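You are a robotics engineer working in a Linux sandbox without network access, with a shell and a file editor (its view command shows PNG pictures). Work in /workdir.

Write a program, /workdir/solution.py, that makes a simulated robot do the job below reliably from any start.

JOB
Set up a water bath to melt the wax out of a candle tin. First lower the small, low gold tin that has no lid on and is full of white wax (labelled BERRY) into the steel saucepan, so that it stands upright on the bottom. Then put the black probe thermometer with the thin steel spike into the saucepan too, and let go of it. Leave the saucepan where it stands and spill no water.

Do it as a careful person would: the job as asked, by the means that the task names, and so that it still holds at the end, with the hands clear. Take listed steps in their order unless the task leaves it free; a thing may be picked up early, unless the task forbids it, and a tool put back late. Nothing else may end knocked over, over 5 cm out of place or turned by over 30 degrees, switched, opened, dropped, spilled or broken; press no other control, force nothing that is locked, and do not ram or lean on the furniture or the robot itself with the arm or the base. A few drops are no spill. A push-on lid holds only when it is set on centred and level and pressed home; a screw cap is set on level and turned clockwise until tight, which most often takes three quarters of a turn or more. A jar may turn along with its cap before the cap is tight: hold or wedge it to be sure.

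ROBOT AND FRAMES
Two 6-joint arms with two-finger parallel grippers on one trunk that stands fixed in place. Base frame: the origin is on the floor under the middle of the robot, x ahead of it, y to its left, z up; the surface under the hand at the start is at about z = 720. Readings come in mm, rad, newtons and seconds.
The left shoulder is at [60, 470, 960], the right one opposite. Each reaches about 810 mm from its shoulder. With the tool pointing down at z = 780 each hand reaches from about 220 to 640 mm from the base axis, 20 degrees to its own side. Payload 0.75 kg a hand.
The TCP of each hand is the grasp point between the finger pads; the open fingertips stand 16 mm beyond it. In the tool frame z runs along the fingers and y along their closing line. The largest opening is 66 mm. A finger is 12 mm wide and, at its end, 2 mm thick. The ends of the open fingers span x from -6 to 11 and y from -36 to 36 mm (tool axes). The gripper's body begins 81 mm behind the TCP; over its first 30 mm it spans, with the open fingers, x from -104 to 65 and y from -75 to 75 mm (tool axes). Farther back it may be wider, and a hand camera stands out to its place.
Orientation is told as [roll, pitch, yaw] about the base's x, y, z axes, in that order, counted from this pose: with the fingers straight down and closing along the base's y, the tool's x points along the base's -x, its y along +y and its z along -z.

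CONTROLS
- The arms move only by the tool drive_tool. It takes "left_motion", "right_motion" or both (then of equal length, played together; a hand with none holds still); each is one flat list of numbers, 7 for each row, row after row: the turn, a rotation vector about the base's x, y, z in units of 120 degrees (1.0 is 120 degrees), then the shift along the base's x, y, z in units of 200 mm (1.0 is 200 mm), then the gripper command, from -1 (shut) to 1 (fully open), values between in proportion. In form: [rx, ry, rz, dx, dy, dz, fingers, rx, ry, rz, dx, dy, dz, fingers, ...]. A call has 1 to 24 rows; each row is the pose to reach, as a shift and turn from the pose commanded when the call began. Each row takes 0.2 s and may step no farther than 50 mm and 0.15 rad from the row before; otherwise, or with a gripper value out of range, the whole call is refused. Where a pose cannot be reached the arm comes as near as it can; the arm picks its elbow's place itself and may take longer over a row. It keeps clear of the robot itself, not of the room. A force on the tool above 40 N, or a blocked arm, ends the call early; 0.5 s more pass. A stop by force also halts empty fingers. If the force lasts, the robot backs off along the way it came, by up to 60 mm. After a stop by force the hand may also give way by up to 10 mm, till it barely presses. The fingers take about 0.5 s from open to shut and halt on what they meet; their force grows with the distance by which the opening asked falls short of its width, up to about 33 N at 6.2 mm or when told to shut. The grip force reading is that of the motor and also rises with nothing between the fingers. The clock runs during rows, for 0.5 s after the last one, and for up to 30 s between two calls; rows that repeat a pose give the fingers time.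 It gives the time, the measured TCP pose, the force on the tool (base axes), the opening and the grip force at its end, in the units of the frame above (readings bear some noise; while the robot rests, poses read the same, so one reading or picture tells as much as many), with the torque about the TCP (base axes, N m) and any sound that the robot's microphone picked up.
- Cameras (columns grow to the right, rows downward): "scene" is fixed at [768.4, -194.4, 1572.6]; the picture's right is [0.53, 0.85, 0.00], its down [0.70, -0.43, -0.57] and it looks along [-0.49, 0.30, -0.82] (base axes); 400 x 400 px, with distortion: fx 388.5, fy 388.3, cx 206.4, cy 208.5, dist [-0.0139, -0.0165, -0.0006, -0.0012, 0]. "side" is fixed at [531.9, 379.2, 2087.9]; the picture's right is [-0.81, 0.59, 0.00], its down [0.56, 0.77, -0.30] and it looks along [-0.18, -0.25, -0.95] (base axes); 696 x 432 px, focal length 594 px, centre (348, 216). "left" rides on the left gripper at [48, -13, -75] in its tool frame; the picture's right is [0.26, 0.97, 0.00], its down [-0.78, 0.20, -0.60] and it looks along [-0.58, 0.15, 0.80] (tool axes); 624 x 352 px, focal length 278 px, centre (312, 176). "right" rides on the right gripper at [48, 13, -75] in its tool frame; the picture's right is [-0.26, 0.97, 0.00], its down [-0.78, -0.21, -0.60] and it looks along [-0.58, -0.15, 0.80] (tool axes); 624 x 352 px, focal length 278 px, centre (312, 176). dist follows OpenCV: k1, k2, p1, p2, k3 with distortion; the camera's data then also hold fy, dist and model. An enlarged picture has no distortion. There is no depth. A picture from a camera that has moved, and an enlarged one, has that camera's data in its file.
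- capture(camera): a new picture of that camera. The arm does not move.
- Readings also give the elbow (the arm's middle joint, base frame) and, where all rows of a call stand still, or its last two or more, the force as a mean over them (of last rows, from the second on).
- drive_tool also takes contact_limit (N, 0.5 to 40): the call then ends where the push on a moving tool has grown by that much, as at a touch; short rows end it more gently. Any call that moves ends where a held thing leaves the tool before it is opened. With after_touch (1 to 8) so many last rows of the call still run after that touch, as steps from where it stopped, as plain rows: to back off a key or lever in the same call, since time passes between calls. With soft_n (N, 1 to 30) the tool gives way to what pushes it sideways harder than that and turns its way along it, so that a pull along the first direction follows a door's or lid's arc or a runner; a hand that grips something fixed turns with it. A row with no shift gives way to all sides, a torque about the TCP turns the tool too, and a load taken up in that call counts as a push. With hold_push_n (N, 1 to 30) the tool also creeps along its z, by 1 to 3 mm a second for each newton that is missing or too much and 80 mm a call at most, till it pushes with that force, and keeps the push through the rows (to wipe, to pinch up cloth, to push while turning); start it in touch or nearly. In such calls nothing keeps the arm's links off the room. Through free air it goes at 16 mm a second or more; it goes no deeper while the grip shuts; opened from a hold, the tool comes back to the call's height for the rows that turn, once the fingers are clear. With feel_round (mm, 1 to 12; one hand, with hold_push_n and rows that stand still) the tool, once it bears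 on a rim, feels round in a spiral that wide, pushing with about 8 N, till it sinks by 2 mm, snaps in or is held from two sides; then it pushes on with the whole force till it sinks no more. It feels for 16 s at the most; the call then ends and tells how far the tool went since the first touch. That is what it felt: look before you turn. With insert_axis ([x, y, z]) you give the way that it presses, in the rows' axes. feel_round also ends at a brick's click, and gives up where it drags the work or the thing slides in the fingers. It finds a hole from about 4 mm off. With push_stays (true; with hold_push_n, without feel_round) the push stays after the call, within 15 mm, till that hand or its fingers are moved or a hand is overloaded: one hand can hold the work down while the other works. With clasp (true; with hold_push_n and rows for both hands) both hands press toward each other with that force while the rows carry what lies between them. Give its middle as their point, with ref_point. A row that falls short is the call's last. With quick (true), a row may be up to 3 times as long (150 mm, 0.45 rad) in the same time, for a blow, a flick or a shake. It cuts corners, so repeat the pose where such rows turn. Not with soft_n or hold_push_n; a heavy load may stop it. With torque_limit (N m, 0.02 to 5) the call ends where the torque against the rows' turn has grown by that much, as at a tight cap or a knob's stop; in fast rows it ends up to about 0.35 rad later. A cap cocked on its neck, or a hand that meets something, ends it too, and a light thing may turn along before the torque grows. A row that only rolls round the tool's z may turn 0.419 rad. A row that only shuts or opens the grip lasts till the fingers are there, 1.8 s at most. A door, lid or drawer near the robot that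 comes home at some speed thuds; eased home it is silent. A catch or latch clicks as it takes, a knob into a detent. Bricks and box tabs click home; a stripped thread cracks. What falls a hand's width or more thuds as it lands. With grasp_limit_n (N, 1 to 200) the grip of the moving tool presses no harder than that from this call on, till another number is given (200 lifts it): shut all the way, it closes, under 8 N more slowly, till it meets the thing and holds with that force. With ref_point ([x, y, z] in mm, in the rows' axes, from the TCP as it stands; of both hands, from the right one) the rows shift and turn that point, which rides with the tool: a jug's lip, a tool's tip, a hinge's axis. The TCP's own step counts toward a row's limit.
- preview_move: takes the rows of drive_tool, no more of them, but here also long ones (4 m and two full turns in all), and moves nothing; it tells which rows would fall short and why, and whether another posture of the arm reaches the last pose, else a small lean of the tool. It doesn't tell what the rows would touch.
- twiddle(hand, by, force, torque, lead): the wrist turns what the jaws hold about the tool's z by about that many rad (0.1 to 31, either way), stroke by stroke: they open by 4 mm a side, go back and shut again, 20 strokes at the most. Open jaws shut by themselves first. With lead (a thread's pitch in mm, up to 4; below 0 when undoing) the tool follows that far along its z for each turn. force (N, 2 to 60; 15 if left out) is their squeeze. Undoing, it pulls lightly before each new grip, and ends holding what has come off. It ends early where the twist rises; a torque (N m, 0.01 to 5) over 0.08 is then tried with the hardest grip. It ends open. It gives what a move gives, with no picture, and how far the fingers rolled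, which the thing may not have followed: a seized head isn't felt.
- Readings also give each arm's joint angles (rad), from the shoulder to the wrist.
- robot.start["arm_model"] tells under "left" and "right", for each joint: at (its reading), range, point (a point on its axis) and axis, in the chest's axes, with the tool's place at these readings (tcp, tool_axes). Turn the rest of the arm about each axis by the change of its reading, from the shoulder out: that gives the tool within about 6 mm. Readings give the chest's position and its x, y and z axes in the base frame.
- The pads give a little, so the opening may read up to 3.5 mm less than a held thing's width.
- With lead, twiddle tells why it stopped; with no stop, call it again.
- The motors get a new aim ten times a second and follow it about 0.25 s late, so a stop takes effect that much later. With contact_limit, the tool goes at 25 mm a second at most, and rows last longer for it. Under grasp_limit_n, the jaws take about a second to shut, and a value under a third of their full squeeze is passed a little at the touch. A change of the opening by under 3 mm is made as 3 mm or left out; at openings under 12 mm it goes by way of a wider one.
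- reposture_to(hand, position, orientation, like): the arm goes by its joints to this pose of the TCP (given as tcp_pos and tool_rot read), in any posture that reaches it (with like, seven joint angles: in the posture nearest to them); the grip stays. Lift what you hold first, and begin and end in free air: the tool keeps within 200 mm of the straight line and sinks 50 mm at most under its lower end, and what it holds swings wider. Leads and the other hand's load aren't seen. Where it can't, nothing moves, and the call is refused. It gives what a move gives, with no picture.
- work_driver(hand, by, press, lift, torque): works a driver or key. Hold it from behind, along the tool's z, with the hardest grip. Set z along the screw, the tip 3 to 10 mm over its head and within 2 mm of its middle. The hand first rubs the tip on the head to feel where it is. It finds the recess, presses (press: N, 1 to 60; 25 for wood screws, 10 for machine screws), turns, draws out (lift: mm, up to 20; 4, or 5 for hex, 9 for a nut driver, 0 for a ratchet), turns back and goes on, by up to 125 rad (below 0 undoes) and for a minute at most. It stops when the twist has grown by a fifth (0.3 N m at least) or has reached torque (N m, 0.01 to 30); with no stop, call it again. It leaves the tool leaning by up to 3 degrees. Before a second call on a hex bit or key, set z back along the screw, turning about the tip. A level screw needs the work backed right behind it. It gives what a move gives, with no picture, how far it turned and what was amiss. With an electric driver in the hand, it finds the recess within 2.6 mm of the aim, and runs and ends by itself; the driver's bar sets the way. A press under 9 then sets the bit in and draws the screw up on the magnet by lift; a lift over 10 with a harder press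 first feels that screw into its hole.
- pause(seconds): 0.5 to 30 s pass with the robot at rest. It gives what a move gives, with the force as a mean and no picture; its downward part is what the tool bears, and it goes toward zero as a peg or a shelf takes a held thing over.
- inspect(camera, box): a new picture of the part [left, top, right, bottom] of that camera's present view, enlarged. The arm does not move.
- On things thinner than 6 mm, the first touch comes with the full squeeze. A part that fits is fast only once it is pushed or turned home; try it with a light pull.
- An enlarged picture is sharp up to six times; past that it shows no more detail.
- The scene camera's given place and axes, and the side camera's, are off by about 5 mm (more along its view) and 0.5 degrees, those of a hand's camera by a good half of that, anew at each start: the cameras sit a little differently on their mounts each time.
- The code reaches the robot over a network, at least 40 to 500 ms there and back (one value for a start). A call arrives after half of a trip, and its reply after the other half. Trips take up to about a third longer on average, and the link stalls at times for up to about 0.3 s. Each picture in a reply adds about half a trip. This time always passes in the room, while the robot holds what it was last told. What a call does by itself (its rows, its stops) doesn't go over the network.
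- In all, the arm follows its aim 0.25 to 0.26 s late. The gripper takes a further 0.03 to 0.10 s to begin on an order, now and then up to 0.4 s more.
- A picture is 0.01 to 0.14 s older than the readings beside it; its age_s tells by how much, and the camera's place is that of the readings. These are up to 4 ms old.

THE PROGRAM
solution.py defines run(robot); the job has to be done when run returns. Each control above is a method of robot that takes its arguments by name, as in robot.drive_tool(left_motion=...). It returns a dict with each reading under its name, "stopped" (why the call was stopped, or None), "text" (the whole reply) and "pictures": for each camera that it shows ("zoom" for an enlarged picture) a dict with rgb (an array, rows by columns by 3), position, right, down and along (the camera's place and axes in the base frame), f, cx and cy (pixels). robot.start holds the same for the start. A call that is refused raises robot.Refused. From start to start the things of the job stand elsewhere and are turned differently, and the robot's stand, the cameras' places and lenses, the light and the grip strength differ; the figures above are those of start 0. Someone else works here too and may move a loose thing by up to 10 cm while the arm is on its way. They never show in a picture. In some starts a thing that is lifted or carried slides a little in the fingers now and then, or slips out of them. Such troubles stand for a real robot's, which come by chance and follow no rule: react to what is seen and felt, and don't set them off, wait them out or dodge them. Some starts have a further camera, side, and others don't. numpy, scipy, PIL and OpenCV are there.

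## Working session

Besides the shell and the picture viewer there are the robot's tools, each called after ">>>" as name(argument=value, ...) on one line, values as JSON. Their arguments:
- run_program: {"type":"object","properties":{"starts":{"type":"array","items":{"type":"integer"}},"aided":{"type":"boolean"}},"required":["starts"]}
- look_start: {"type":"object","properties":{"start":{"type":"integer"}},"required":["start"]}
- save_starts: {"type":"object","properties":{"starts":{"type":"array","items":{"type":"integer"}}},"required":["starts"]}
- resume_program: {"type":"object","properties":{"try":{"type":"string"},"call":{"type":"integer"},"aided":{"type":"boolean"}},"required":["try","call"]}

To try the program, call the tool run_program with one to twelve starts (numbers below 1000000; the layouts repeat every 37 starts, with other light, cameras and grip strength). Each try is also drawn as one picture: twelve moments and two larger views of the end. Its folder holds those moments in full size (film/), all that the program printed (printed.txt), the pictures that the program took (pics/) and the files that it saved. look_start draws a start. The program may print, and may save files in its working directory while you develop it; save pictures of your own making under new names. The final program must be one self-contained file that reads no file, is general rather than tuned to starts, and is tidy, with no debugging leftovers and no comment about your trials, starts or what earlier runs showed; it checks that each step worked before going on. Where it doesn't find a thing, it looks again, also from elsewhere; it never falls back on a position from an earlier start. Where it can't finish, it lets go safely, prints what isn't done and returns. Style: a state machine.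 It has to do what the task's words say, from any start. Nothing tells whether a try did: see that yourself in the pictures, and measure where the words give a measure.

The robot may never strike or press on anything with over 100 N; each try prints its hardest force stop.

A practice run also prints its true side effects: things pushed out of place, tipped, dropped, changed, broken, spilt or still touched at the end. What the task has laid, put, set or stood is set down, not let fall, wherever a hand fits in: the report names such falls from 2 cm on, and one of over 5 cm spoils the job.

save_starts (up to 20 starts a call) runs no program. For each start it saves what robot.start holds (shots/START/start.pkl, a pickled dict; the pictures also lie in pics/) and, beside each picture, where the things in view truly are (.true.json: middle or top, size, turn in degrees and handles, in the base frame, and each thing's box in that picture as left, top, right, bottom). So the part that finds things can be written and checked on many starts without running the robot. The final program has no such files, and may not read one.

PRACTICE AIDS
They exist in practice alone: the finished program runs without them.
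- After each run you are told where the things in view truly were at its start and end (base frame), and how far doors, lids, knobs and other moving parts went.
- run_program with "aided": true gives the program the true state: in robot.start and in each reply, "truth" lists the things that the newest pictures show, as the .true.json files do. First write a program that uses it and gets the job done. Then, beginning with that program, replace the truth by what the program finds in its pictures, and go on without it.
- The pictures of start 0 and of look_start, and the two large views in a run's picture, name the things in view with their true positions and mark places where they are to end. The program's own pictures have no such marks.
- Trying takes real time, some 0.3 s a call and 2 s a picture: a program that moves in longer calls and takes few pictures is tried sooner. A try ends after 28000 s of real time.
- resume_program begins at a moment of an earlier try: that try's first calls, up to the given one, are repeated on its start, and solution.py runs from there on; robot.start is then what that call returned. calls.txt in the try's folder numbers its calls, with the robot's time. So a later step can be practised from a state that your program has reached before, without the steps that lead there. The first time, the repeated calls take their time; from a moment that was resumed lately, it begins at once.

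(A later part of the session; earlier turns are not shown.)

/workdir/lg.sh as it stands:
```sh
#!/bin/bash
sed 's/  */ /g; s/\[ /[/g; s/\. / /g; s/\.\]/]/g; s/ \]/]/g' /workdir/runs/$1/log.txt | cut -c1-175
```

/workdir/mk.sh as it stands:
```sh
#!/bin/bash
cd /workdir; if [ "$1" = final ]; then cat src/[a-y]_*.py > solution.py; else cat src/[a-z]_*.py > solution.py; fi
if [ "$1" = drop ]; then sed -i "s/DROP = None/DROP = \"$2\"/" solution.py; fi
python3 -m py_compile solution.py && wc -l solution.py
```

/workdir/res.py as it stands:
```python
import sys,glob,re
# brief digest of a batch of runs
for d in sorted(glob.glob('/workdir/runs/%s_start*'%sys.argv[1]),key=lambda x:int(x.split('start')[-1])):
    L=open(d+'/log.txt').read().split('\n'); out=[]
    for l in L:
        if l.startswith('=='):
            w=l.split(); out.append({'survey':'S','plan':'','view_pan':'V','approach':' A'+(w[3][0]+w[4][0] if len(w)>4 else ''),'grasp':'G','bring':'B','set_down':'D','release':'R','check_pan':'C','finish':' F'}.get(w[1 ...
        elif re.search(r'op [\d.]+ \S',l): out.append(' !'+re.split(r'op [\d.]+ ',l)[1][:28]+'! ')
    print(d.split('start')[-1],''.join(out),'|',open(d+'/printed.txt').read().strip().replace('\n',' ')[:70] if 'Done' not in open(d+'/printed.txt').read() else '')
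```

>>> run_program(starts=[121,122,123,124,125,126,127,128,129,130,131,132])

```text
start 121: the program ran to its end; ended at 182 s after 166 calls; force stops 0; side effects: none; picture: runs/019_start121/film.png
truly, at the start (base frame, mm): candle tin middle [424.0, -122.0, 738.0], turned 42.0 degrees; saucepan top [442.0, 162.0, 726.0], turned 150.0 degrees; probe thermometer middle [265.0, -175.0, 728.0], turned 144.0 degrees; saucepan middle [380.0, 198.0, 763.0], turned 150.0 degrees; thermometer hold button middle [297.0, -197.0, 738.0], slid to -0.0 (shut 0.0, open 1.0); tin lid middle [400.0, -350.0, 726.0], turned -90.0 degrees; crumpled tissue middle [605.0, -26.0, 729.0], its own corners [[578.0, 10.0, 726.0], [584.0, -53.0, 720.0], [632.0, -56.0, 720.0], [626.0, -1.0, 721.0]], 61% lying open
truly, at the end (base frame, mm): candle tin middle [452.0, 146.0, 744.0], turned 0.0 degrees; saucepan top [442.0, 162.0, 726.0], turned 150.0 degrees; probe thermometer middle [426.0, 173.0, 774.0], turned 29.0 degrees; saucepan middle [380.0, 198.0, 763.0], turned 150.0 degrees; tin lid middle [400.0, -350.0, 726.0], turned -90.0 degrees; thermometer power button middle [373.0, 142.0, 819.0], slid to -0.0 (shut 0.0, open 1.0); thermometer hold button middle [402.0, 158.0, 801.0], slid to -0.0 (shut 0.0, open 1.0)
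truly, parts that move: thermometer hold button slides from 0 (shut) to 1 (open) mm: -0 at the start, -0 to -0 on the way, -0 at the end; thermometer power button slides from 0 (shut) to 1 (open) mm: -0 at the start, -0 to -0 on the way, -0 at the end; scale power button slides from 0 (shut) to 1 (open) mm: -0 at the start, -0 to -0 on the way, -0 at the end; scale tare button slides from 0 (shut) to 1 (open) mm: -0 at the start, -0 to -0 on the way, -0 at the end; scale light button slides from 0 (shut) to 1 (open) mm: -0 at the start, -0 to -0 on the way, -0 at the end; notebook cover turns from 0 (shut) to 178 (open) degrees: -0 at the start, -0 to -0 on the way, -0 at the end
Done: the tin stands in the saucepan and the thermometer leans in it.
t182 surveys 1 approaches 5 grasps 4

start 122: the program ran to its end; ended at 221 s after 159 calls; force stops 0; side effects: none; picture: runs/019_start122/film.png
truly, at the start (base frame, mm): candle tin middle [430.0, -115.0, 738.0], turned -91.0 degrees; saucepan top [362.0, 213.0, 726.0], turned -112.0 degrees; probe thermometer middle [423.0, -270.0, 728.0], turned -97.0 degrees; saucepan middle [335.0, 146.0, 763.0], turned -112.0 degrees; tin lid middle [350.0, -300.0, 726.0], turned -90.0 degrees; crumpled tissue middle [555.0, 24.0, 729.0], its own corners [[528.0, 60.0, 726.0], [534.0, -3.0, 720.0], [582.0, -6.0, 720.0], [576.0, 49.0, 721.0]], 61% lying open; scale power button middle [657.0, -133.0, 744.0], slid to -0.0 (shut 0.0, open 1.0); scale tare button middle [660.0, -150.0, 744.0], slid to -0.0 (shut 0.0, open 1.0); scale light button middle [662.0, -167.0, 744.0], slid to -0.0 (shut 0.0, open 1.0); paper tissue middle [615.0, -287.0, 720.0], its own corners [[543.0, -273.0, 720.0], [597.0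, -358.0, 720.0], [687.0, -301.0, 720.0], [633.0, -216.0, 720.0]], 100% lying open; lighter middle [644.0, 68.0, 726.0], turned -60.0 degrees; notebook cover middle [588.0, -340.0, 726.0], turned to -0.0 degrees (shut 0.0, open 178.0); notebook middle [588.0, -340.0, 723.0], turned -75.0 degrees
truly, at the end (base frame, mm): candle tin middle [373.0, 235.0, 744.0], turned 77.0 degrees; saucepan top [362.0, 213.0, 726.0], turned -112.0 degrees; probe thermometer middle [348.0, 207.0, 773.0], turned -34.0 degrees; saucepan middle [335.0, 146.0, 763.0], turned -112.0 degrees; thermometer power button middle [298.0, 243.0, 818.0], slid to -0.0 (shut 0.0, open 1.0); thermometer hold button middle [325.0, 224.0, 800.0], slid to -0.0 (shut 0.0, open 1.0); tin lid middle [350.0, -300.0, 726.0], turned -90.0 degrees; spoon middle [540.0, -485.0, 729.0], turned 6.0 degrees; fresh tissue middle [529.0, -600.0, 721.0], its own corners [[481.0, -545.0, 721.0], [470.0, -644.0, 720.0], [573.0, -655.0, 720.0], [582.0, -555.0, 720.0]], 100% lying open
truly, parts that move: scale power button slides from 0 (shut) to 1 (open) mm: -0 at the start, -0 to -0 on the way, -0 at the end; scale tare button slides from 0 (shut) to 1 (open) mm: -0 at the start, -0 to -0 on the way, -0 at the end; scale light button slides from 0 (shut) to 1 (open) mm: -0 at the start, -0 to -0 on the way, -0 at the end; notebook cover turns from 0 (shut) to 178 (open) degrees: -0 at the start, -0 to -0 on the way, -0 at the end; thermometer power button slides from 0 (shut) to 1 (open) mm: -0 at the start, -0 to -0 on the way, -0 at the end; thermometer hold button slides from 0 (shut) to 1 (open) mm: -0 at the start, -0 to -0 on the way, -0 at the end; lighter button slides from 0 (shut) to 4 (open) mm: -0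 at the start, -0 to -0 on the way, -0 at the end; gas knob turns from 0 (shut) to -120 (open) degrees: -0 at the start, -0 to -0 on the way, -0 at the end
Done: the tin stands in the saucepan and the thermometer leans in it.
t221 surveys 1 approaches 4 grasps 4

start 123: the program ran to its end; ended at 171 s after 146 calls; force stops 0; side effects: none; picture: runs/019_start123/film.png
truly, at the start (base frame, mm): candle tin middle [381.0, -17.0, 738.0], turned 29.0 degrees; saucepan top [502.0, 281.0, 726.0], turned -178.0 degrees; probe thermometer middle [567.0, -79.0, 728.0], turned -53.0 degrees; saucepan middle [430.0, 278.0, 763.0], turned -178.0 degrees; tin lid middle [400.0, -250.0, 726.0], turned -90.0 degrees
truly, at the end (base frame, mm): candle tin middle [484.0, 257.0, 744.0], turned -56.0 degrees; saucepan top [502.0, 281.0, 726.0], turned -178.0 degrees; probe thermometer middle [501.0, 293.0, 773.0], turned -32.0 degrees; saucepan middle [430.0, 278.0, 763.0], turned -178.0 degrees; thermometer power button middle [448.0, 325.0, 818.0], slid to -0.0 (shut 0.0, open 1.0); thermometer hold button middle [476.0, 308.0, 800.0], slid to -0.0 (shut 0.0, open 1.0); tin lid middle [400.0, -250.0, 726.0], turned -90.0 degrees; fresh tissue middle [579.0, -550.0, 721.0], its own corners [[530.0, -495.0, 721.0], [520.0, -594.0, 720.0], [623.0, -605.0, 720.0], [632.0, -506.0, 720.0]], 100% lying open
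truly, parts that move: thermometer power button slides from 0 (shut) to 1 (open) mm: -0 at the start, -0 to -0 on the way, -0 at the end; thermometer hold button slides from 0 (shut) to 1 (open) mm: -0 at the start, -0 to -0 on the way, -0 at the end; scale power button slides from 0 (shut) to 1 (open) mm: -0 at the start, -0 to -0 on the way, -0 at the end; scale tare button slides from 0 (shut) to 1 (open) mm: -0 at the start, -0 to -0 on the way, -0 at the end; scale light button slides from 0 (shut) to 1 (open) mm: -0 at the start, -0 to -0 on the way, -0 at the end; notebook cover turns from 0 (shut) to 178 (open) degrees: -0 at the start, -0 to -0 on the way, -0 at the end; lighter button slides from 0 (shut) to 4 (open) mm: -0 at the start, -0 to -0 on the way, -0 at the end; gas knob turns from 0 (shut) to -120 (open) degrees: -0 at the start, -0 to -0 on the way, -0 at the end
Done: the tin stands in the saucepan and the thermometer leans in it.
t170 surveys 2 approaches 4 grasps 4 lost search

start 124: the program ran to its end; ended at 124 s after 97 calls; force stops 0; side effects: none; picture: runs/019_start124/film.png
truly, at the start (base frame, mm): candle tin middle [558.0, -114.0, 738.0], turned -77.0 degrees; saucepan top [388.0, 39.0, 726.0], turned 89.0 degrees; probe thermometer middle [279.0, -177.0, 728.0], turned 148.0 degrees; saucepan middle [389.0, 111.0, 763.0], turned 89.0 degrees; tin lid middle [400.0, -350.0, 726.0], turned -90.0 degrees
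truly, at the end (base frame, mm): candle tin middle [412.0, 32.0, 744.0], turned -82.0 degrees; saucepan top [387.0, 36.0, 726.0], turned 88.0 degrees; probe thermometer middle [376.0, 40.0, 773.0], turned -74.0 degrees; saucepan middle [390.0, 108.0, 763.0], turned 88.0 degrees; tin lid middle [400.0, -350.0, 726.0], turned -90.0 degrees; thermometer power button middle [359.0, 100.0, 818.0], slid to -0.0 (shut 0.0, open 1.0)
truly, parts that move: thermometer power button slides from 0 (shut) to 1 (open) mm: -0 at the start, -0 to -0 on the way, -0 at the end; thermometer hold button slides from 0 (shut) to 1 (open) mm: -0 at the start, -0 to -0 on the way, -0 at the end; scale power button slides from 0 (shut) to 1 (open) mm: -0 at the start, -0 to -0 on the way, -0 at the end; scale tare button slides from 0 (shut) to 1 (open) mm: -0 at the start, -0 to -0 on the way, -0 at the end; lighter button slides from 0 (shut) to 4 (open) mm: -0 at the start, -0 to -0 on the way, -0 at the end; scale light button slides from 0 (shut) to 1 (open) mm: -0 at the start, -0 to -0 on the way, -0 at the end; notebook cover turns from 0 (shut) to 178 (open) degrees: -0 at the start, -0 to -0 on the way, -0 at the end
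Done: the tin stands in the saucepan and the thermometer leans in it.
t124 surveys 1 approaches 3 grasps 2

start 125: the program ran to its end; ended at 211 s after 178 calls; force stops 0; side effects: none; picture: runs/019_start125/film.png
truly, at the start (base frame, mm): candle tin middle [404.0, -119.0, 738.0], turned -151.0 degrees; saucepan top [448.0, 64.0, 726.0], turned 169.0 degrees; probe thermometer middle [524.0, -175.0, 728.0], turned 75.0 degrees; saucepan middle [377.0, 77.0, 763.0], turned 169.0 degrees; tin lid middle [400.0, -350.0, 726.0], turned -90.0 degrees
truly, at the end (base frame, mm): candle tin middle [427.0, 79.0, 744.0], turned -136.0 degrees; saucepan top [448.0, 65.0, 726.0], turned 170.0 degrees; probe thermometer middle [455.0, 51.0, 773.0], turned 57.0 degrees; saucepan middle [377.0, 77.0, 763.0], turned 170.0 degrees; tin lid middle [400.0, -350.0, 726.0], turned -90.0 degrees
truly, parts that move: thermometer hold button slides from 0 (shut) to 1 (open) mm: -0 at the start, -0 to -0 on the way, -0 at the end; thermometer power button slides from 0 (shut) to 1 (open) mm: -0 at the start, -0 to -0 on the way, -0 at the end; scale power button slides from 0 (shut) to 1 (open) mm: -0 at the start, -0 to -0 on the way, -0 at the end; scale tare button slides from 0 (shut) to 1 (open) mm: -0 at the start, -0 to -0 on the way, -0 at the end; scale light button slides from 0 (shut) to 1 (open) mm: -0 at the start, -0 to -0 on the way, -0 at the end; notebook cover turns from 0 (shut) to 178 (open) degrees: -0 at the start, -0 to -0 on the way, -0 at the end; lighter button slides from 0 (shut) to 4 (open) mm: -0 at the start, -0 to -0 on the way, -0 at the end
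Done: the tin stands in the saucepan and the thermometer leans in it.
t211 surveys 1 approaches 5 grasps 4

start 126: the program ran to its end; ended at 227 s after 159 calls; force stops 0; side effects: none; picture: runs/019_start126/film.png
truly, at the start (base frame, mm): candle tin middle [239.0, -55.0, 738.0], turned -180.0 degrees; saucepan top [301.0, 218.0, 726.0], turned 8.0 degrees; probe thermometer middle [317.0, -19.0, 728.0], turned 105.0 degrees; saucepan middle [372.0, 228.0, 763.0], turned 8.0 degrees; tin lid middle [350.0, -300.0, 726.0], turned -90.0 degrees; crumpled tissue middle [555.0, 24.0, 729.0], its own corners [[528.0, 60.0, 726.0], [534.0, -3.0, 720.0], [582.0, -6.0, 720.0], [576.0, 49.0, 721.0]], 61% lying open; black pen middle [702.0, 210.0, 725.0], turned 111.0 degrees
truly, at the end (base frame, mm): candle tin middle [283.0, 206.0, 744.0], turned -93.0 degrees; saucepan top [302.0, 216.0, 726.0], turned 9.0 degrees; probe thermometer middle [311.0, 228.0, 773.0], turned -64.0 degrees; saucepan middle [373.0, 226.0, 763.0], turned 9.0 degrees; thermometer power button middle [282.0, 283.0, 818.0], slid to -0.0 (shut 0.0, open 1.0); thermometer hold button middle [296.0, 253.0, 800.0], slid to -0.0 (shut 0.0, open 1.0); tin lid middle [350.0, -300.0, 726.0], turned -90.0 degrees; spoon middle [540.0, -485.0, 729.0], turned 6.0 degrees; fresh tissue middle [529.0, -600.0, 721.0], its own corners [[480.0, -545.0, 721.0], [470.0, -644.0, 720.0], [573.0, -655.0, 720.0], [582.0, -556.0, 720.0]], 100% lying open
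truly, parts that move: thermometer hold button slides from 0 (shut) to 1 (open) mm: -0 at the start, -0 to -0 on the way, -0 at the end; thermometer power button slides from 0 (shut) to 1 (open) mm: -0 at the start, -0 to -0 on the way, -0 at the end; notebook cover turns from 0 (shut) to 178 (open) degrees: -0 at the start, -0 to -0 on the way, -0 at the end; scale power button slides from 0 (shut) to 1 (open) mm: -0 at the start, -0 to -0 on the way, -0 at the end; scale tare button slides from 0 (shut) to 1 (open) mm: -0 at the start, -0 to -0 on the way, -0 at the end; scale light button slides from 0 (shut) to 1 (open) mm: -0 at the start, -0 to -0 on the way, -0 at the end; gas knob turns from 0 (shut) to -120 (open) degrees: -0 at the start, -0 to -0 on the way, -0 at the end
Done: the tin stands in the saucepan and the thermometer leans in it.
t227 surveys 2 approaches 5 grasps 4 lost search

start 127: the program ran to its end; ended at 236 s after 233 calls; force stops 0; side effects: none; picture: runs/019_start127/film.png
truly, at the start (base frame, mm): candle tin middle [360.0, -64.0, 738.0], turned -84.0 degrees; saucepan top [388.0, 163.0, 726.0], turned 105.0 degrees; probe thermometer middle [230.0, -146.0, 728.0], turned 134.0 degrees; saucepan middle [370.0, 233.0, 763.0], turned 105.0 degrees; tin lid middle [350.0, -300.0, 726.0], turned -90.0 degrees; crumpled tissue middle [555.0, 24.0, 729.0], its own corners [[528.0, 60.0, 726.0], [534.0, -3.0, 720.0], [582.0, -6.0, 720.0], [576.0, 49.0, 721.0]], 61% lying open
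truly, at the end (base frame, mm): candle tin middle [390.0, 192.0, 744.0], turned -127.0 degrees; saucepan top [388.0, 163.0, 726.0], turned 105.0 degrees; probe thermometer middle [379.0, 152.0, 773.0], turned -8.0 degrees; saucepan middle [370.0, 233.0, 763.0], turned 105.0 degrees; tin lid middle [350.0, -300.0, 726.0], turned -90.0 degrees; thermometer power button middle [318.0, 161.0, 818.0], slid to -0.0 (shut 0.0, open 1.0); thermometer hold button middle [350.0, 156.0, 800.0], slid to -0.0 (shut 0.0, open 1.0); fresh tissue middle [529.0, -600.0, 721.0], its own corners [[480.0, -545.0, 721.0], [470.0, -644.0, 720.0], [573.0, -655.0, 720.0], [582.0, -556.0, 720.0]], 100% lying open; spoon middle [540.0, -485.0, 729.0], turned 6.0 degrees
truly, parts that move: thermometer hold button slides from 0 (shut) to 1 (open) mm: -0 at the start, -0 to -0 on the way, -0 at the end; thermometer power button slides from 0 (shut) to 1 (open) mm: -0 at the start, -0 to -0 on the way, -0 at the end; scale power button slides from 0 (shut) to 1 (open) mm: -0 at the start, -0 to -0 on the way, -0 at the end; scale tare button slides from 0 (shut) to 1 (open) mm: -0 at the start, -0 to -0 on the way, -0 at the end; scale light button slides from 0 (shut) to 1 (open) mm: -0 at the start, -0 to -0 on the way, -0 at the end; notebook cover turns from 0 (shut) to 178 (open) degrees: -0 at the start, -0 to -0 on the way, -0 at the end
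Done: the tin stands in the saucepan and the thermometer leans in it.
t236 surveys 4 approaches 7 grasps 7 put_back put_back put_back

start 128: the program ran to its end; ended at 228 s after 157 calls; force stops 0; side effects: none; picture: runs/019_start128/film.png
truly, at the start (base frame, mm): candle tin middle [465.0, -107.0, 738.0], turned 89.0 degrees; saucepan top [400.0, 150.0, 726.0], turned 90.0 degrees; probe thermometer middle [296.0, -55.0, 728.0], turned 139.0 degrees; saucepan middle [400.0, 222.0, 763.0], turned 90.0 degrees; thermometer power button middle [353.0, -105.0, 738.0], slid to -0.0 (shut 0.0, open 1.0); tin lid middle [350.0, -300.0, 726.0], turned -90.0 degrees; crumpled tissue middle [555.0, 24.0, 729.0], its own corners [[528.0, 60.0, 726.0], [534.0, -3.0, 720.0], [582.0, -6.0, 720.0], [576.0, 49.0, 721.0]], 61% lying open; scale power button middle [657.0, -133.0, 744.0], slid to -0.0 (shut 0.0, open 1.0); scale tare button middle [660.0, -150.0, 744.0], slid to -0.0 (shut 0.0, open 1.0); scale light button middle [662.0, -167.0, 744.0], slid to -0.0 (shut 0.0, open 1.0); lighter middle [644.0, 68.0, 726.0], turned -60.0 degrees; paper tissue middle [615.0, -287.0, 720.0], its own corners [[543.0, -273.0, 720.0], [597.0, -358.0, 720.0], [687.0, -301.0, 720.0], [633.0, -216.0, 720.0]], 100% lying open; notebook cover middle [588.0, -340.0, 726.0], turned to -0.0 degrees (shut 0.0, open 178.0); notebook middle [588.0, -340.0, 723.0], turned -75.0 degrees
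truly, at the end (base frame, mm): candle tin middle [377.0, 137.0, 744.0], turned 105.0 degrees; saucepan top [400.0, 149.0, 726.0], turned 90.0 degrees; probe thermometer middle [399.0, 157.0, 773.0], turned -48.0 degrees; saucepan middle [400.0, 221.0, 763.0], turned 90.0 degrees; thermometer power button middle [357.0, 203.0, 817.0], slid to -0.0 (shut 0.0, open 1.0); tin lid middle [350.0, -300.0, 726.0], turned -90.0 degrees; thermometer hold button middle [379.0, 179.0, 799.0], slid to -0.0 (shut 0.0, open 1.0); fresh tissue middle [529.0, -600.0, 721.0], its own corners [[481.0, -545.0, 721.0], [470.0, -644.0, 720.0], [573.0, -655.0, 720.0], [582.0, -555.0, 720.0]], 100% lying open; spoon middle [540.0, -485.0, 729.0], turned 6.0 degrees
truly, parts that move: thermometer power button slides from 0 (shut) to 1 (open) mm: -0 at the start, -0 to -0 on the way, -0 at the end; scale power button slides from 0 (shut) to 1 (open) mm: -0 at the start, -0 to -0 on the way, -0 at the end; scale tare button slides from 0 (shut) to 1 (open) mm: -0 at the start, -0 to -0 on the way, -0 at the end; scale light button slides from 0 (shut) to 1 (open) mm: -0 at the start, -0 to -0 on the way, -0 at the end; notebook cover turns from 0 (shut) to 178 (open) degrees: -0 at the start, -0 to -0 on the way, -0 at the end; thermometer hold button slides from 0 (shut) to 1 (open) mm: -0 at the start, -0 to -0 on the way, -0 at the end; lighter button slides from 0 (shut) to 4 (open) mm: -0 at the start, -0 to -0 on the way, -0 at the end
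Done: the tin stands in the saucepan and the thermometer leans in it.
t228 surveys 1 approaches 5 grasps 4

start 129: the program ran to its end; ended at 213 s after 167 calls; force stops 0; side effects: none; picture: runs/019_start129/film.png
truly, at the start (base frame, mm): candle tin middle [409.0, -79.0, 738.0], turned -17.0 degrees; saucepan top [448.0, 114.0, 726.0], turned 179.0 degrees; probe thermometer middle [342.0, -228.0, 728.0], turned -166.0 degrees; saucepan middle [376.0, 115.0, 763.0], turned 179.0 degrees; tin lid middle [350.0, -350.0, 726.0], turned -90.0 degrees; crumpled tissue middle [555.0, -26.0, 729.0], its own corners [[528.0, 10.0, 726.0], [534.0, -53.0, 720.0], [582.0, -56.0, 720.0], [576.0, -1.0, 721.0]], 61% lying open; scale power button middle [657.0, -183.0, 744.0], slid to -0.0 (shut 0.0, open 1.0); scale tare button middle [659.0, -200.0, 744.0], slid to -0.0 (shut 0.0, open 1.0); scale light button middle [662.0, -217.0, 744.0], slid to -0.0 (shut 0.0, open 1.0)
truly, at the end (base frame, mm): candle tin middle [446.0, 146.0, 744.0], turned 13.0 degrees; saucepan top [448.0, 114.0, 726.0], turned 180.0 degrees; probe thermometer middle [446.0, 105.0, 773.0], turned 25.0 degrees; saucepan middle [376.0, 114.0, 763.0], turned 180.0 degrees; tin lid middle [350.0, -350.0, 726.0], turned -90.0 degrees; spoon middle [540.0, -535.0, 729.0], turned 6.0 degrees; notebook cover middle [588.0, -390.0, 726.0], turned to -0.0 degrees (shut 0.0, open 178.0); notebook middle [588.0, -390.0, 723.0], turned -76.0 degrees; thermometer power button middle [388.0, 81.0, 818.0], slid to -0.0 (shut 0.0, open 1.0)
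truly, parts that move: scale power button slides from 0 (shut) to 1 (open) mm: -0 at the start, -0 to -0 on the way, -0 at the end; scale tare button slides from 0 (shut) to 1 (open) mm: -0 at the start, -0 to -0 on the way, -0 at the end; scale light button slides from 0 (shut) to 1 (open) mm: -0 at the start, -0 to -0 on the way, -0 at the end; thermometer hold button slides from 0 (shut) to 1 (open) mm: -0 at the start, -0 to -0 on the way, -0 at the end; thermometer power button slides from 0 (shut) to 1 (open) mm: -0 at the start, -0 to -0 on the way, -0 at the end; lighter button slides from 0 (shut) to 4 (open) mm: -0 at the start, -0 to -0 on the way, -0 at the end; notebook cover turns from 0 (shut) to 178 (open) degrees: -0 at the start, -0 to -0 on the way, -0 at the end
Done: the tin stands in the saucepan and the thermometer leans in it.
t212 surveys 1 approaches 5 grasps 4

start 130: the program ran to its end; ended at 226 s after 221 calls; force stops 0; side effects: none; picture: runs/019_start130/film.png
truly, at the start (base frame, mm): candle tin middle [509.0, -118.0, 738.0], turned 17.0 degrees; saucepan top [437.0, 131.0, 726.0], turned 150.0 degrees; probe thermometer middle [313.0, -119.0, 728.0], turned 86.0 degrees; saucepan middle [375.0, 167.0, 763.0], turned 150.0 degrees; tin lid middle [400.0, -350.0, 726.0], turned -90.0 degrees; crumpled tissue middle [605.0, -26.0, 729.0], its own corners [[578.0, 10.0, 726.0], [584.0, -53.0, 720.0], [632.0, -56.0, 720.0], [626.0, -1.0, 721.0]], 61% lying open
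truly, at the end (base frame, mm): candle tin middle [433.0, 163.0, 744.0], turned 46.0 degrees; saucepan top [436.0, 132.0, 726.0], turned 150.0 degrees; probe thermometer middle [429.0, 119.0, 773.0], turned 0.0 degrees; saucepan middle [374.0, 168.0, 763.0], turned 150.0 degrees; tin lid middle [400.0, -350.0, 726.0], turned -90.0 degrees; thermometer power button middle [367.0, 120.0, 818.0], slid to -0.0 (shut 0.0, open 1.0); thermometer hold button middle [400.0, 119.0, 800.0], slid to -0.0 (shut 0.0, open 1.0)
truly, parts that move: thermometer hold button slides from 0 (shut) to 1 (open) mm: -0 at the start, -0 to -0 on the way, -0 at the end; thermometer power button slides from 0 (shut) to 1 (open) mm: -0 at the start, -0 to -0 on the way, -0 at the end; scale power button slides from 0 (shut) to 1 (open) mm: -0 at the start, -0 to -0 on the way, -0 at the end; scale tare button slides from 0 (shut) to 1 (open) mm: -0 at the start, -0 to -0 on the way, -0 at the end; scale light button slides from 0 (shut) to 1 (open) mm: -0 at the start, -0 to -0 on the way, -0 at the end; notebook cover turns from 0 (shut) to 178 (open) degrees: -0 at the start, -0 to -0 on the way, -0 at the end; lighter button slides from 0 (shut) to 4 (open) mm: -0 at the start, -0 to -0 on the way, -0 at the end
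Done: the tin stands in the saucepan and the thermometer leans in it.
t226 surveys 3 approaches 7 grasps 6 lost search lost search

start 131: the program ran to its end; ended at 186 s after 165 calls; force stops 0; side effects: none; picture: runs/019_start131/film.png
truly, at the start (base frame, mm): candle tin middle [550.0, -104.0, 738.0], turned 100.0 degrees; saucepan top [477.0, 73.0, 726.0], turned 175.0 degrees; probe thermometer middle [357.0, -125.0, 728.0], turned 161.0 degrees; saucepan middle [405.0, 79.0, 763.0], turned 175.0 degrees; thermometer hold button middle [393.0, -138.0, 738.0], slid to -0.0 (shut 0.0, open 1.0); thermometer power button middle [429.0, -150.0, 738.0], slid to -0.0 (shut 0.0, open 1.0); tin lid middle [450.0, -300.0, 726.0], turned -90.0 degrees; crumpled tissue middle [655.0, 24.0, 729.0], its own corners [[628.0, 60.0, 726.0], [634.0, -3.0, 720.0], [682.0, -6.0, 720.0], [676.0, 49.0, 721.0]], 61% lying open
truly, at the end (base frame, mm): candle tin middle [466.0, 90.0, 744.0], turned 57.0 degrees; saucepan top [477.0, 73.0, 726.0], turned 175.0 degrees; probe thermometer middle [477.0, 57.0, 773.0], turned 29.0 degrees; saucepan middle [405.0, 79.0, 763.0], turned 175.0 degrees; tin lid middle [450.0, -300.0, 726.0], turned -90.0 degrees
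truly, parts that move: thermometer hold button slides from 0 (shut) to 1 (open) mm: -0 at the start, -0 to -0 on the way, -0 at the end; thermometer power button slides from 0 (shut) to 1 (open) mm: -0 at the start, -0 to -0 on the way, -0 at the end; scale power button slides from 0 (shut) to 1 (open) mm: -0 at the start, -0 to -0 on the way, -0 at the end; scale tare button slides from 0 (shut) to 1 (open) mm: -0 at the start, -0 to -0 on the way, -0 at the end; scale light button slides from 0 (shut) to 1 (open) mm: -0 at the start, -0 to -0 on the way, -0 at the end; notebook cover turns from 0 (shut) to 178 (open) degrees: -0 at the start, -0 to -0 on the way, -0 at the end; lighter button slides from 0 (shut) to 4 (open) mm: -0 at the start, -0 to -0 on the way, -0 at the end
Done: the tin stands in the saucepan and the thermometer leans in it.
t186 surveys 1 approaches 5 grasps 4

start 132: the program ran to its end; ended at 188 s after 169 calls; force stops 0; side effects: none; picture: runs/019_start132/film.png
truly, at the start (base frame, mm): candle tin middle [401.0, -42.0, 738.0], turned 165.0 degrees; saucepan top [314.0, 120.0, 726.0], turned 92.0 degrees; probe thermometer middle [357.0, -145.0, 728.0], turned -156.0 degrees; saucepan middle [312.0, 192.0, 763.0], turned 92.0 degrees; tin lid middle [300.0, -300.0, 726.0], turned -90.0 degrees; crumpled tissue middle [505.0, 24.0, 729.0], its own corners [[478.0, 60.0, 726.0], [484.0, -3.0, 720.0], [532.0, -6.0, 720.0], [526.0, 49.0, 721.0]], 61% lying open; scale power button middle [607.0, -133.0, 744.0], slid to -0.0 (shut 0.0, open 1.0); scale tare button middle [609.0, -150.0, 744.0], slid to -0.0 (shut 0.0, open 1.0); scale light button middle [612.0, -167.0, 744.0], slid to -0.0 (shut 0.0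, open 1.0); paper tissue middle [565.0, -287.0, 720.0], its own corners [[493.0, -274.0, 720.0], [547.0, -358.0, 720.0], [636.0, -301.0, 720.0], [583.0, -217.0, 720.0]], 100% lying open; lighter middle [594.0, 68.0, 726.0], turned -60.0 degrees; lighter button middle [617.0, 40.0, 726.0], slid to -0.0 (shut 0.0, open 4.0); notebook cover middle [538.0, -340.0, 726.0], turned to -0.0 degrees (shut 0.0, open 178.0); notebook middle [538.0, -340.0, 723.0], turned -76.0 degrees; wooden stick middle [684.0, -47.0, 765.0], turned -108.0 degrees; kitchen scale middle [669.0, -111.0, 741.0], turned -83.0 degrees
truly, at the end (base frame, mm): candle tin middle [291.0, 108.0, 744.0], turned 149.0 degrees; saucepan top [314.0, 120.0, 726.0], turned 92.0 degrees; probe thermometer middle [316.0, 133.0, 773.0], turned -41.0 degrees; saucepan middle [312.0, 192.0, 763.0], turned 92.0 degrees; tin lid middle [300.0, -300.0, 726.0], turned -90.0 degrees; thermometer power button middle [268.0, 173.0, 818.0], slid to -0.0 (shut 0.0, open 1.0); spoon middle [490.0, -485.0, 729.0], turned 6.0 degrees; thermometer hold button middle [293.0, 151.0, 800.0], slid to -0.0 (shut 0.0, open 1.0); fresh tissue middle [479.0, -600.0, 721.0], its own corners [[430.0, -545.0, 721.0], [420.0, -644.0, 720.0], [523.0, -655.0, 720.0], [532.0, -556.0, 720.0]], 100% lying open; notebook cover middle [538.0, -340.0, 726.0], turned to -0.0 degrees (shut 0.0, open 178.0); notebook middle [538.0, -340.0, 723.0], turned -76.0 degrees; gas knob middle [493.0, 558.0, 644.0], turned to -0.0 degrees (shut 0.0, open -120.0)
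truly, parts that move: scale power button slides from 0 (shut) to 1 (open) mm: -0 at the start, -0 to -0 on the way, -0 at the end; scale tare button slides from 0 (shut) to 1 (open) mm: -0 at the start, -0 to -0 on the way, -0 at the end; scale light button slides from 0 (shut) to 1 (open) mm: -0 at the start, -0 to -0 on the way, -0 at the end; lighter button slides from 0 (shut) to 4 (open) mm: -0 at the start, -0 to -0 on the way, -0 at the end; notebook cover turns from 0 (shut) to 178 (open) degrees: -0 at the start, -0 to -0 on the way, -0 at the end; thermometer hold button slides from 0 (shut) to 1 (open) mm: -0 at the start, -0 to -0 on the way, -0 at the end; thermometer power button slides from 0 (shut) to 1 (open) mm: -0 at the start, -0 to -0 on the way, -0 at the end; gas knob turns from 0 (shut) to -120 (open) degrees: -0 at the start, -0 to -0 on the way, -0 at the end
Done: the tin stands in the saucepan and the thermometer leans in it.
t188 surveys 1 approaches 4 grasps 4
```

```bash
cd /workdir && python3 res.py 019; ./lg.sh 019_start127 | grep -E "^== (grasp|put_back|release|survey)|fit .* (candl|therm)|op [0-9.]+ [a-zA-Z]" | grep -B4 -A4 -E "put_back" | cut -c1-150 | head -60
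```

```text
121 S ArcGBDRV Alc AlcGBDRC ArtGBDR AltGBDRC F | 
122 S ArcGBDRV AlcGBDRC ArtGBDR AltGBDRC F | 
123 SV AlcGB !stopped in row 3 (left hand)!  <lost> <search>S AlcGBDRC ArtGBDR AltGBDRC F | 
124 SV ArcGBDRC Art ArtGBDRC F | 
125 S Arc ArcGBDRV AlcGBDRC ArtGBDR AltGBDRC F | 
126 SV AlcGB !stopped in row 1 (left hand)!  <lost> <search>S Alc AlcGBDRC ArtGBDR AltGBDRC F | 
127 S ArcG <put_back> !stopped in row 1 (right hand! RS ArcG <put_back> !stopped in row 1 (right hand! RS ArcGBDRV AlcG <put_back> !stopped in row 1 (left hand)! RS AlcGBDRC ArtGBDR AltGBDRC F | 
128 S Arc ArcGBDRV AlcGBDRC ArtGBDR AltGBDRC F | 
129 S Arc ArcGBDRV AlcGBDRC ArtGBDR AltGBDRC F | 
130 S Arc ArcGB !stopped in row 3 (right hand!  <lost> <search>S ArcGBDRV AlcGB !stopped in row 3 (left hand)!  <lost> <search>S AlcGBDRC ArtGBDR AltGBDRC F | 
131 S Arc ArcGBDRV AlcGBDRC ArtGBDR AltGBDRC F | 
132 S ArcGBDRV AlcGBDRC ArtGBDR AltGBDRC F | 
== grasp t16 right candle tin cost 3.8 src [358.3 -60.3 719.3] hold [3 0 25.8] [0 0 0] place [280 0 720] 15 skew [-2.7 1.5 0]
 fit o013 candl NO sup 0.02 seen 0.60 [356.4 -59.7 753.5] d [-2.2 0.5 -1.4] n [-0.6 0.9] yaw 60
 fit o013 candl NO sup 0.19 seen 0.67 [352.1 -57.9 744.7] d [-6.5 2.4 -3.1] n [-4.9 0.1] yaw 60
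 fit o013 candl NO sup 0.28 seen 0.78 [353.4 -46.4 747.5] d [-5.3 13.9 -7.3] n [-13.1 -22.3] yaw 60
== put_back t20 right candle tin cost 3.8 src [358.3 -60.3 719.3] hold [0.5 -0 25.8] [0.4 0.4 0.2] place [280 0 720] 15 skew [-2.7 1.5 0]
 r t21 cmd [-0.4 -0.2 -23.5] [0.3 -0 0.2] got [0.3 0.6 2] [0.1 -0.1 -0.1] at [359.2 -59.1 782.6] F [-1 -2 0] op 0.0 stopped in row 1 (right hand): the
== release t21 right candle tin cost 3.8 src [358.3 -60.3 719.3] hold [0.5 -0 25.8] [0.4 0.4 0.2] place [358.3 -60.3 719.3] 60 skew [-2.7 1.5 0]
 fit o014 candl NO sup 0.06 seen 1.00 [356.8 -63.8 764.2] d [-2.1 -4.3 7.4] n [0 0] yaw 60
 fit o014 candl NO sup 0.95 seen 1.00 [348.1 -54.3 723.7] d [7.2 9.7 -33.2] n [0 0] yaw 0
--
== grasp t39 right candle tin cost 3.8 src [348.4 -53.3 719.3] hold [3 0 25.8] [0 0 0] place [280 0 720] 15 skew [-2.6 1.2 0]
 fit o023 candl NO sup 0.10 seen 0.76 [344.9 -56.5 750.7] d [-3.5 -2.8 -3.1] n [5.1 1.8] yaw 60
 fit o023 candl NO sup 0.18 seen 0.91 [347.1 -60 730.2] d [-1.3 -6.3 -16.6] n [4 10.5] yaw 60
 fit o023 candl NO sup 0.17 seen 0.85 [352.1 -52.5 743.3] d [3.7 1.3 -10.5] n [-8.6 -16] yaw 60
== put_back t43 right candle tin cost 3.8 src [348.4 -53.3 719.3] hold [0.6 0 26] [-0.1 0.4 0] place [280 0 720] 15 skew [-2.6 1.2 0]
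 r t44 cmd [-0.1 0.2 -22.5] [0.4 -0.2 -0.2] got [0.9 1.5 2.9] [0.4 -0.2 -0.1] at [349.7 -51.5 782.7] F [-1 -2 -1] op 0.0 stopped in row 1 (right hand)
== release t44 right candle tin cost 3.8 src [348.4 -53.3 719.3] hold [0.6 0 26] [-0.1 0.4 0] place [348.4 -53.3 719.3] 60 skew [-2.6 1.2 0]
 fit o024 candl NO sup 0.89 seen 1.00 [358.1 -62.8 722.4] d [8.7 -10.8 -34.3] n [0 0] yaw 60
 fit o024 candl NO sup 0.86 seen 1.00 [357.8 -63.3 723.5] d [12.9 5.3 -33.2] n [0 0] yaw 0
--
== grasp t98 left candle tin cost 0.9 src [278.1 -7.5 721.3] hold [4 0 25.5] [0 5 0] place [372.5 190.6 730.9] -60 skew [4 3.3 0]
 fit o043 candl NO sup 0.23 seen 0.82 [275.8 -6.5 745.6] d [-2.2 -0.2 -9.7] n [5.2 2.8] yaw -90
 fit o043 candl NO sup 0.53 seen 0.88 [282.4 -7.6 730.2] d [4.5 -1.3 -18.2] n [-2.6 1.7] yaw -90
 fit o043 candl NO sup 0.19 seen 0.77 [276 -10.9 754.6] d [-1.9 -4.6 -0.8] n [1.7 16.3] yaw -90
== put_back t102 left candle tin cost 0.9 src [278.1 -7.5 721.3] hold [2.3 0 26.1] [-0.2 4.8 0] place [372.5 190.6 730.9] -60 skew [4 3.3 0]
 l t103 cmd [0.1 -1 -22] [-0.5 -0.2 -0] got [0.8 -2.1 1.8] [-0.6 -0.3 -0.1] at [278.8 -10.9 783.2] F [6 -12 0] op 0.0 stopped in row 1 (left hand): th
== release t103 left candle tin cost 0.9 src [278.1 -7.5 721.3] hold [2.3 0 26.1] [-0.2 4.8 0] place [278.1 -7.5 721.3] -90 skew [4 3.3 0]
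 fit o044 candl NO sup 0.73 seen 1.00 [282.4 -3 723.6] d [3.6 5.6 -33.5] n [0 0] yaw -90
 fit o044 candl NO sup 0.95 seen 1.00 [281.8 -2.1 724.2] d [7.5 -4 -32.9] n [0 0] yaw 0
```

```bash
cd /workdir && ./mk.sh final && grep -n -i -E "open\(|pickle|imwrite|import |truth|start [0-9]|trial|debug|TODO" solution.py; grep -n "#" solution.py | cut -c1-150; tail -n 8 solution.py | cat -A | tail -n 8; md5sum solution.py; cp solution.py final_v1.py
```

```text
1511 solution.py
7:from dataclasses import dataclass
8:from functools import partial
9:from itertools import product
11:import cv2
12:import numpy as np
13:from scipy.spatial.transform import Rotation
21:FINGERTIP = 16.8                 # beyond the TCP
22:PAD = 3.0                        # the pads' middle, along the tool's x
24:PAN_OUTER, PAN_LIP, PAN_INNER = 96.3, 87.0, 83.0         # radii
25:PAN_RIM, PAN_FLOOR = 87.0, 6.0                           # heights
29:PROBE_GRIP = 42.0                # from its rear end: between the buttons, which the pads must not press
114:# ---------------------------------------------------------------- pictures
260:    support: float               # the share of the edges in view that were found
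261:    seen: float                  # the share of the edges that were in view
262:    stray: float                 # how far it lies from its start, in units of the spread
597:# ---------------------------------------------------------------- arms
600:CROSSING_HEIGHT = TABLE + 165    # of the TCP, clear of the pan and the stand
602:MOST_FRICTION = 7.0              # N, of the upward force that is read without any touch
603:NEVER = 1e6                      # the cost of what cannot be done
628:        self.sinking_force = 0.0         # what the joints' friction reads as while the hand comes down freely
629:        self.stops = 0                   # by force; the slip of a load leaves the fingers shut and is not counted
809:# ---------------------------------------------------------------- planning
1065:    source: Pose                 # the thing where it is taken
1066:    hold: Pose                   # the tool in the thing's frame
1067:    place: Pose                  # the thing where it is set down
1070:    may_press: bool = False      # it is seen to have no buttons underneath
1073:# ---------------------------------------------------------------- the job
1077:HEADROOM = {Tin: 16.0, Probe: 35.0}              # under the stand or the pan's handle
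1078:# The stages of an approach: the hand's height over its grip, how exactly it goes there,
1079:# and how far from where it was expected the thing may then be seen.
1099:        self.misses = []                 # things, and places where a hand's camera did not find them
1101:        self.doubts = 0                  # how often a thing was put back as a precaution
1136:    # ---- seeing
1173:        if fit.seen < 0.25:              # enough to tell that it has not been moved, but no more
1270:    # ---- moving
1299:    # ---- states
        self.to_do.remove(Tin)$
        return self.plan$
$
$
def run(robot):$
    Job(robot).run()$
$
$
69f1d04d572c4bd504881038e3696416  solution.py
```

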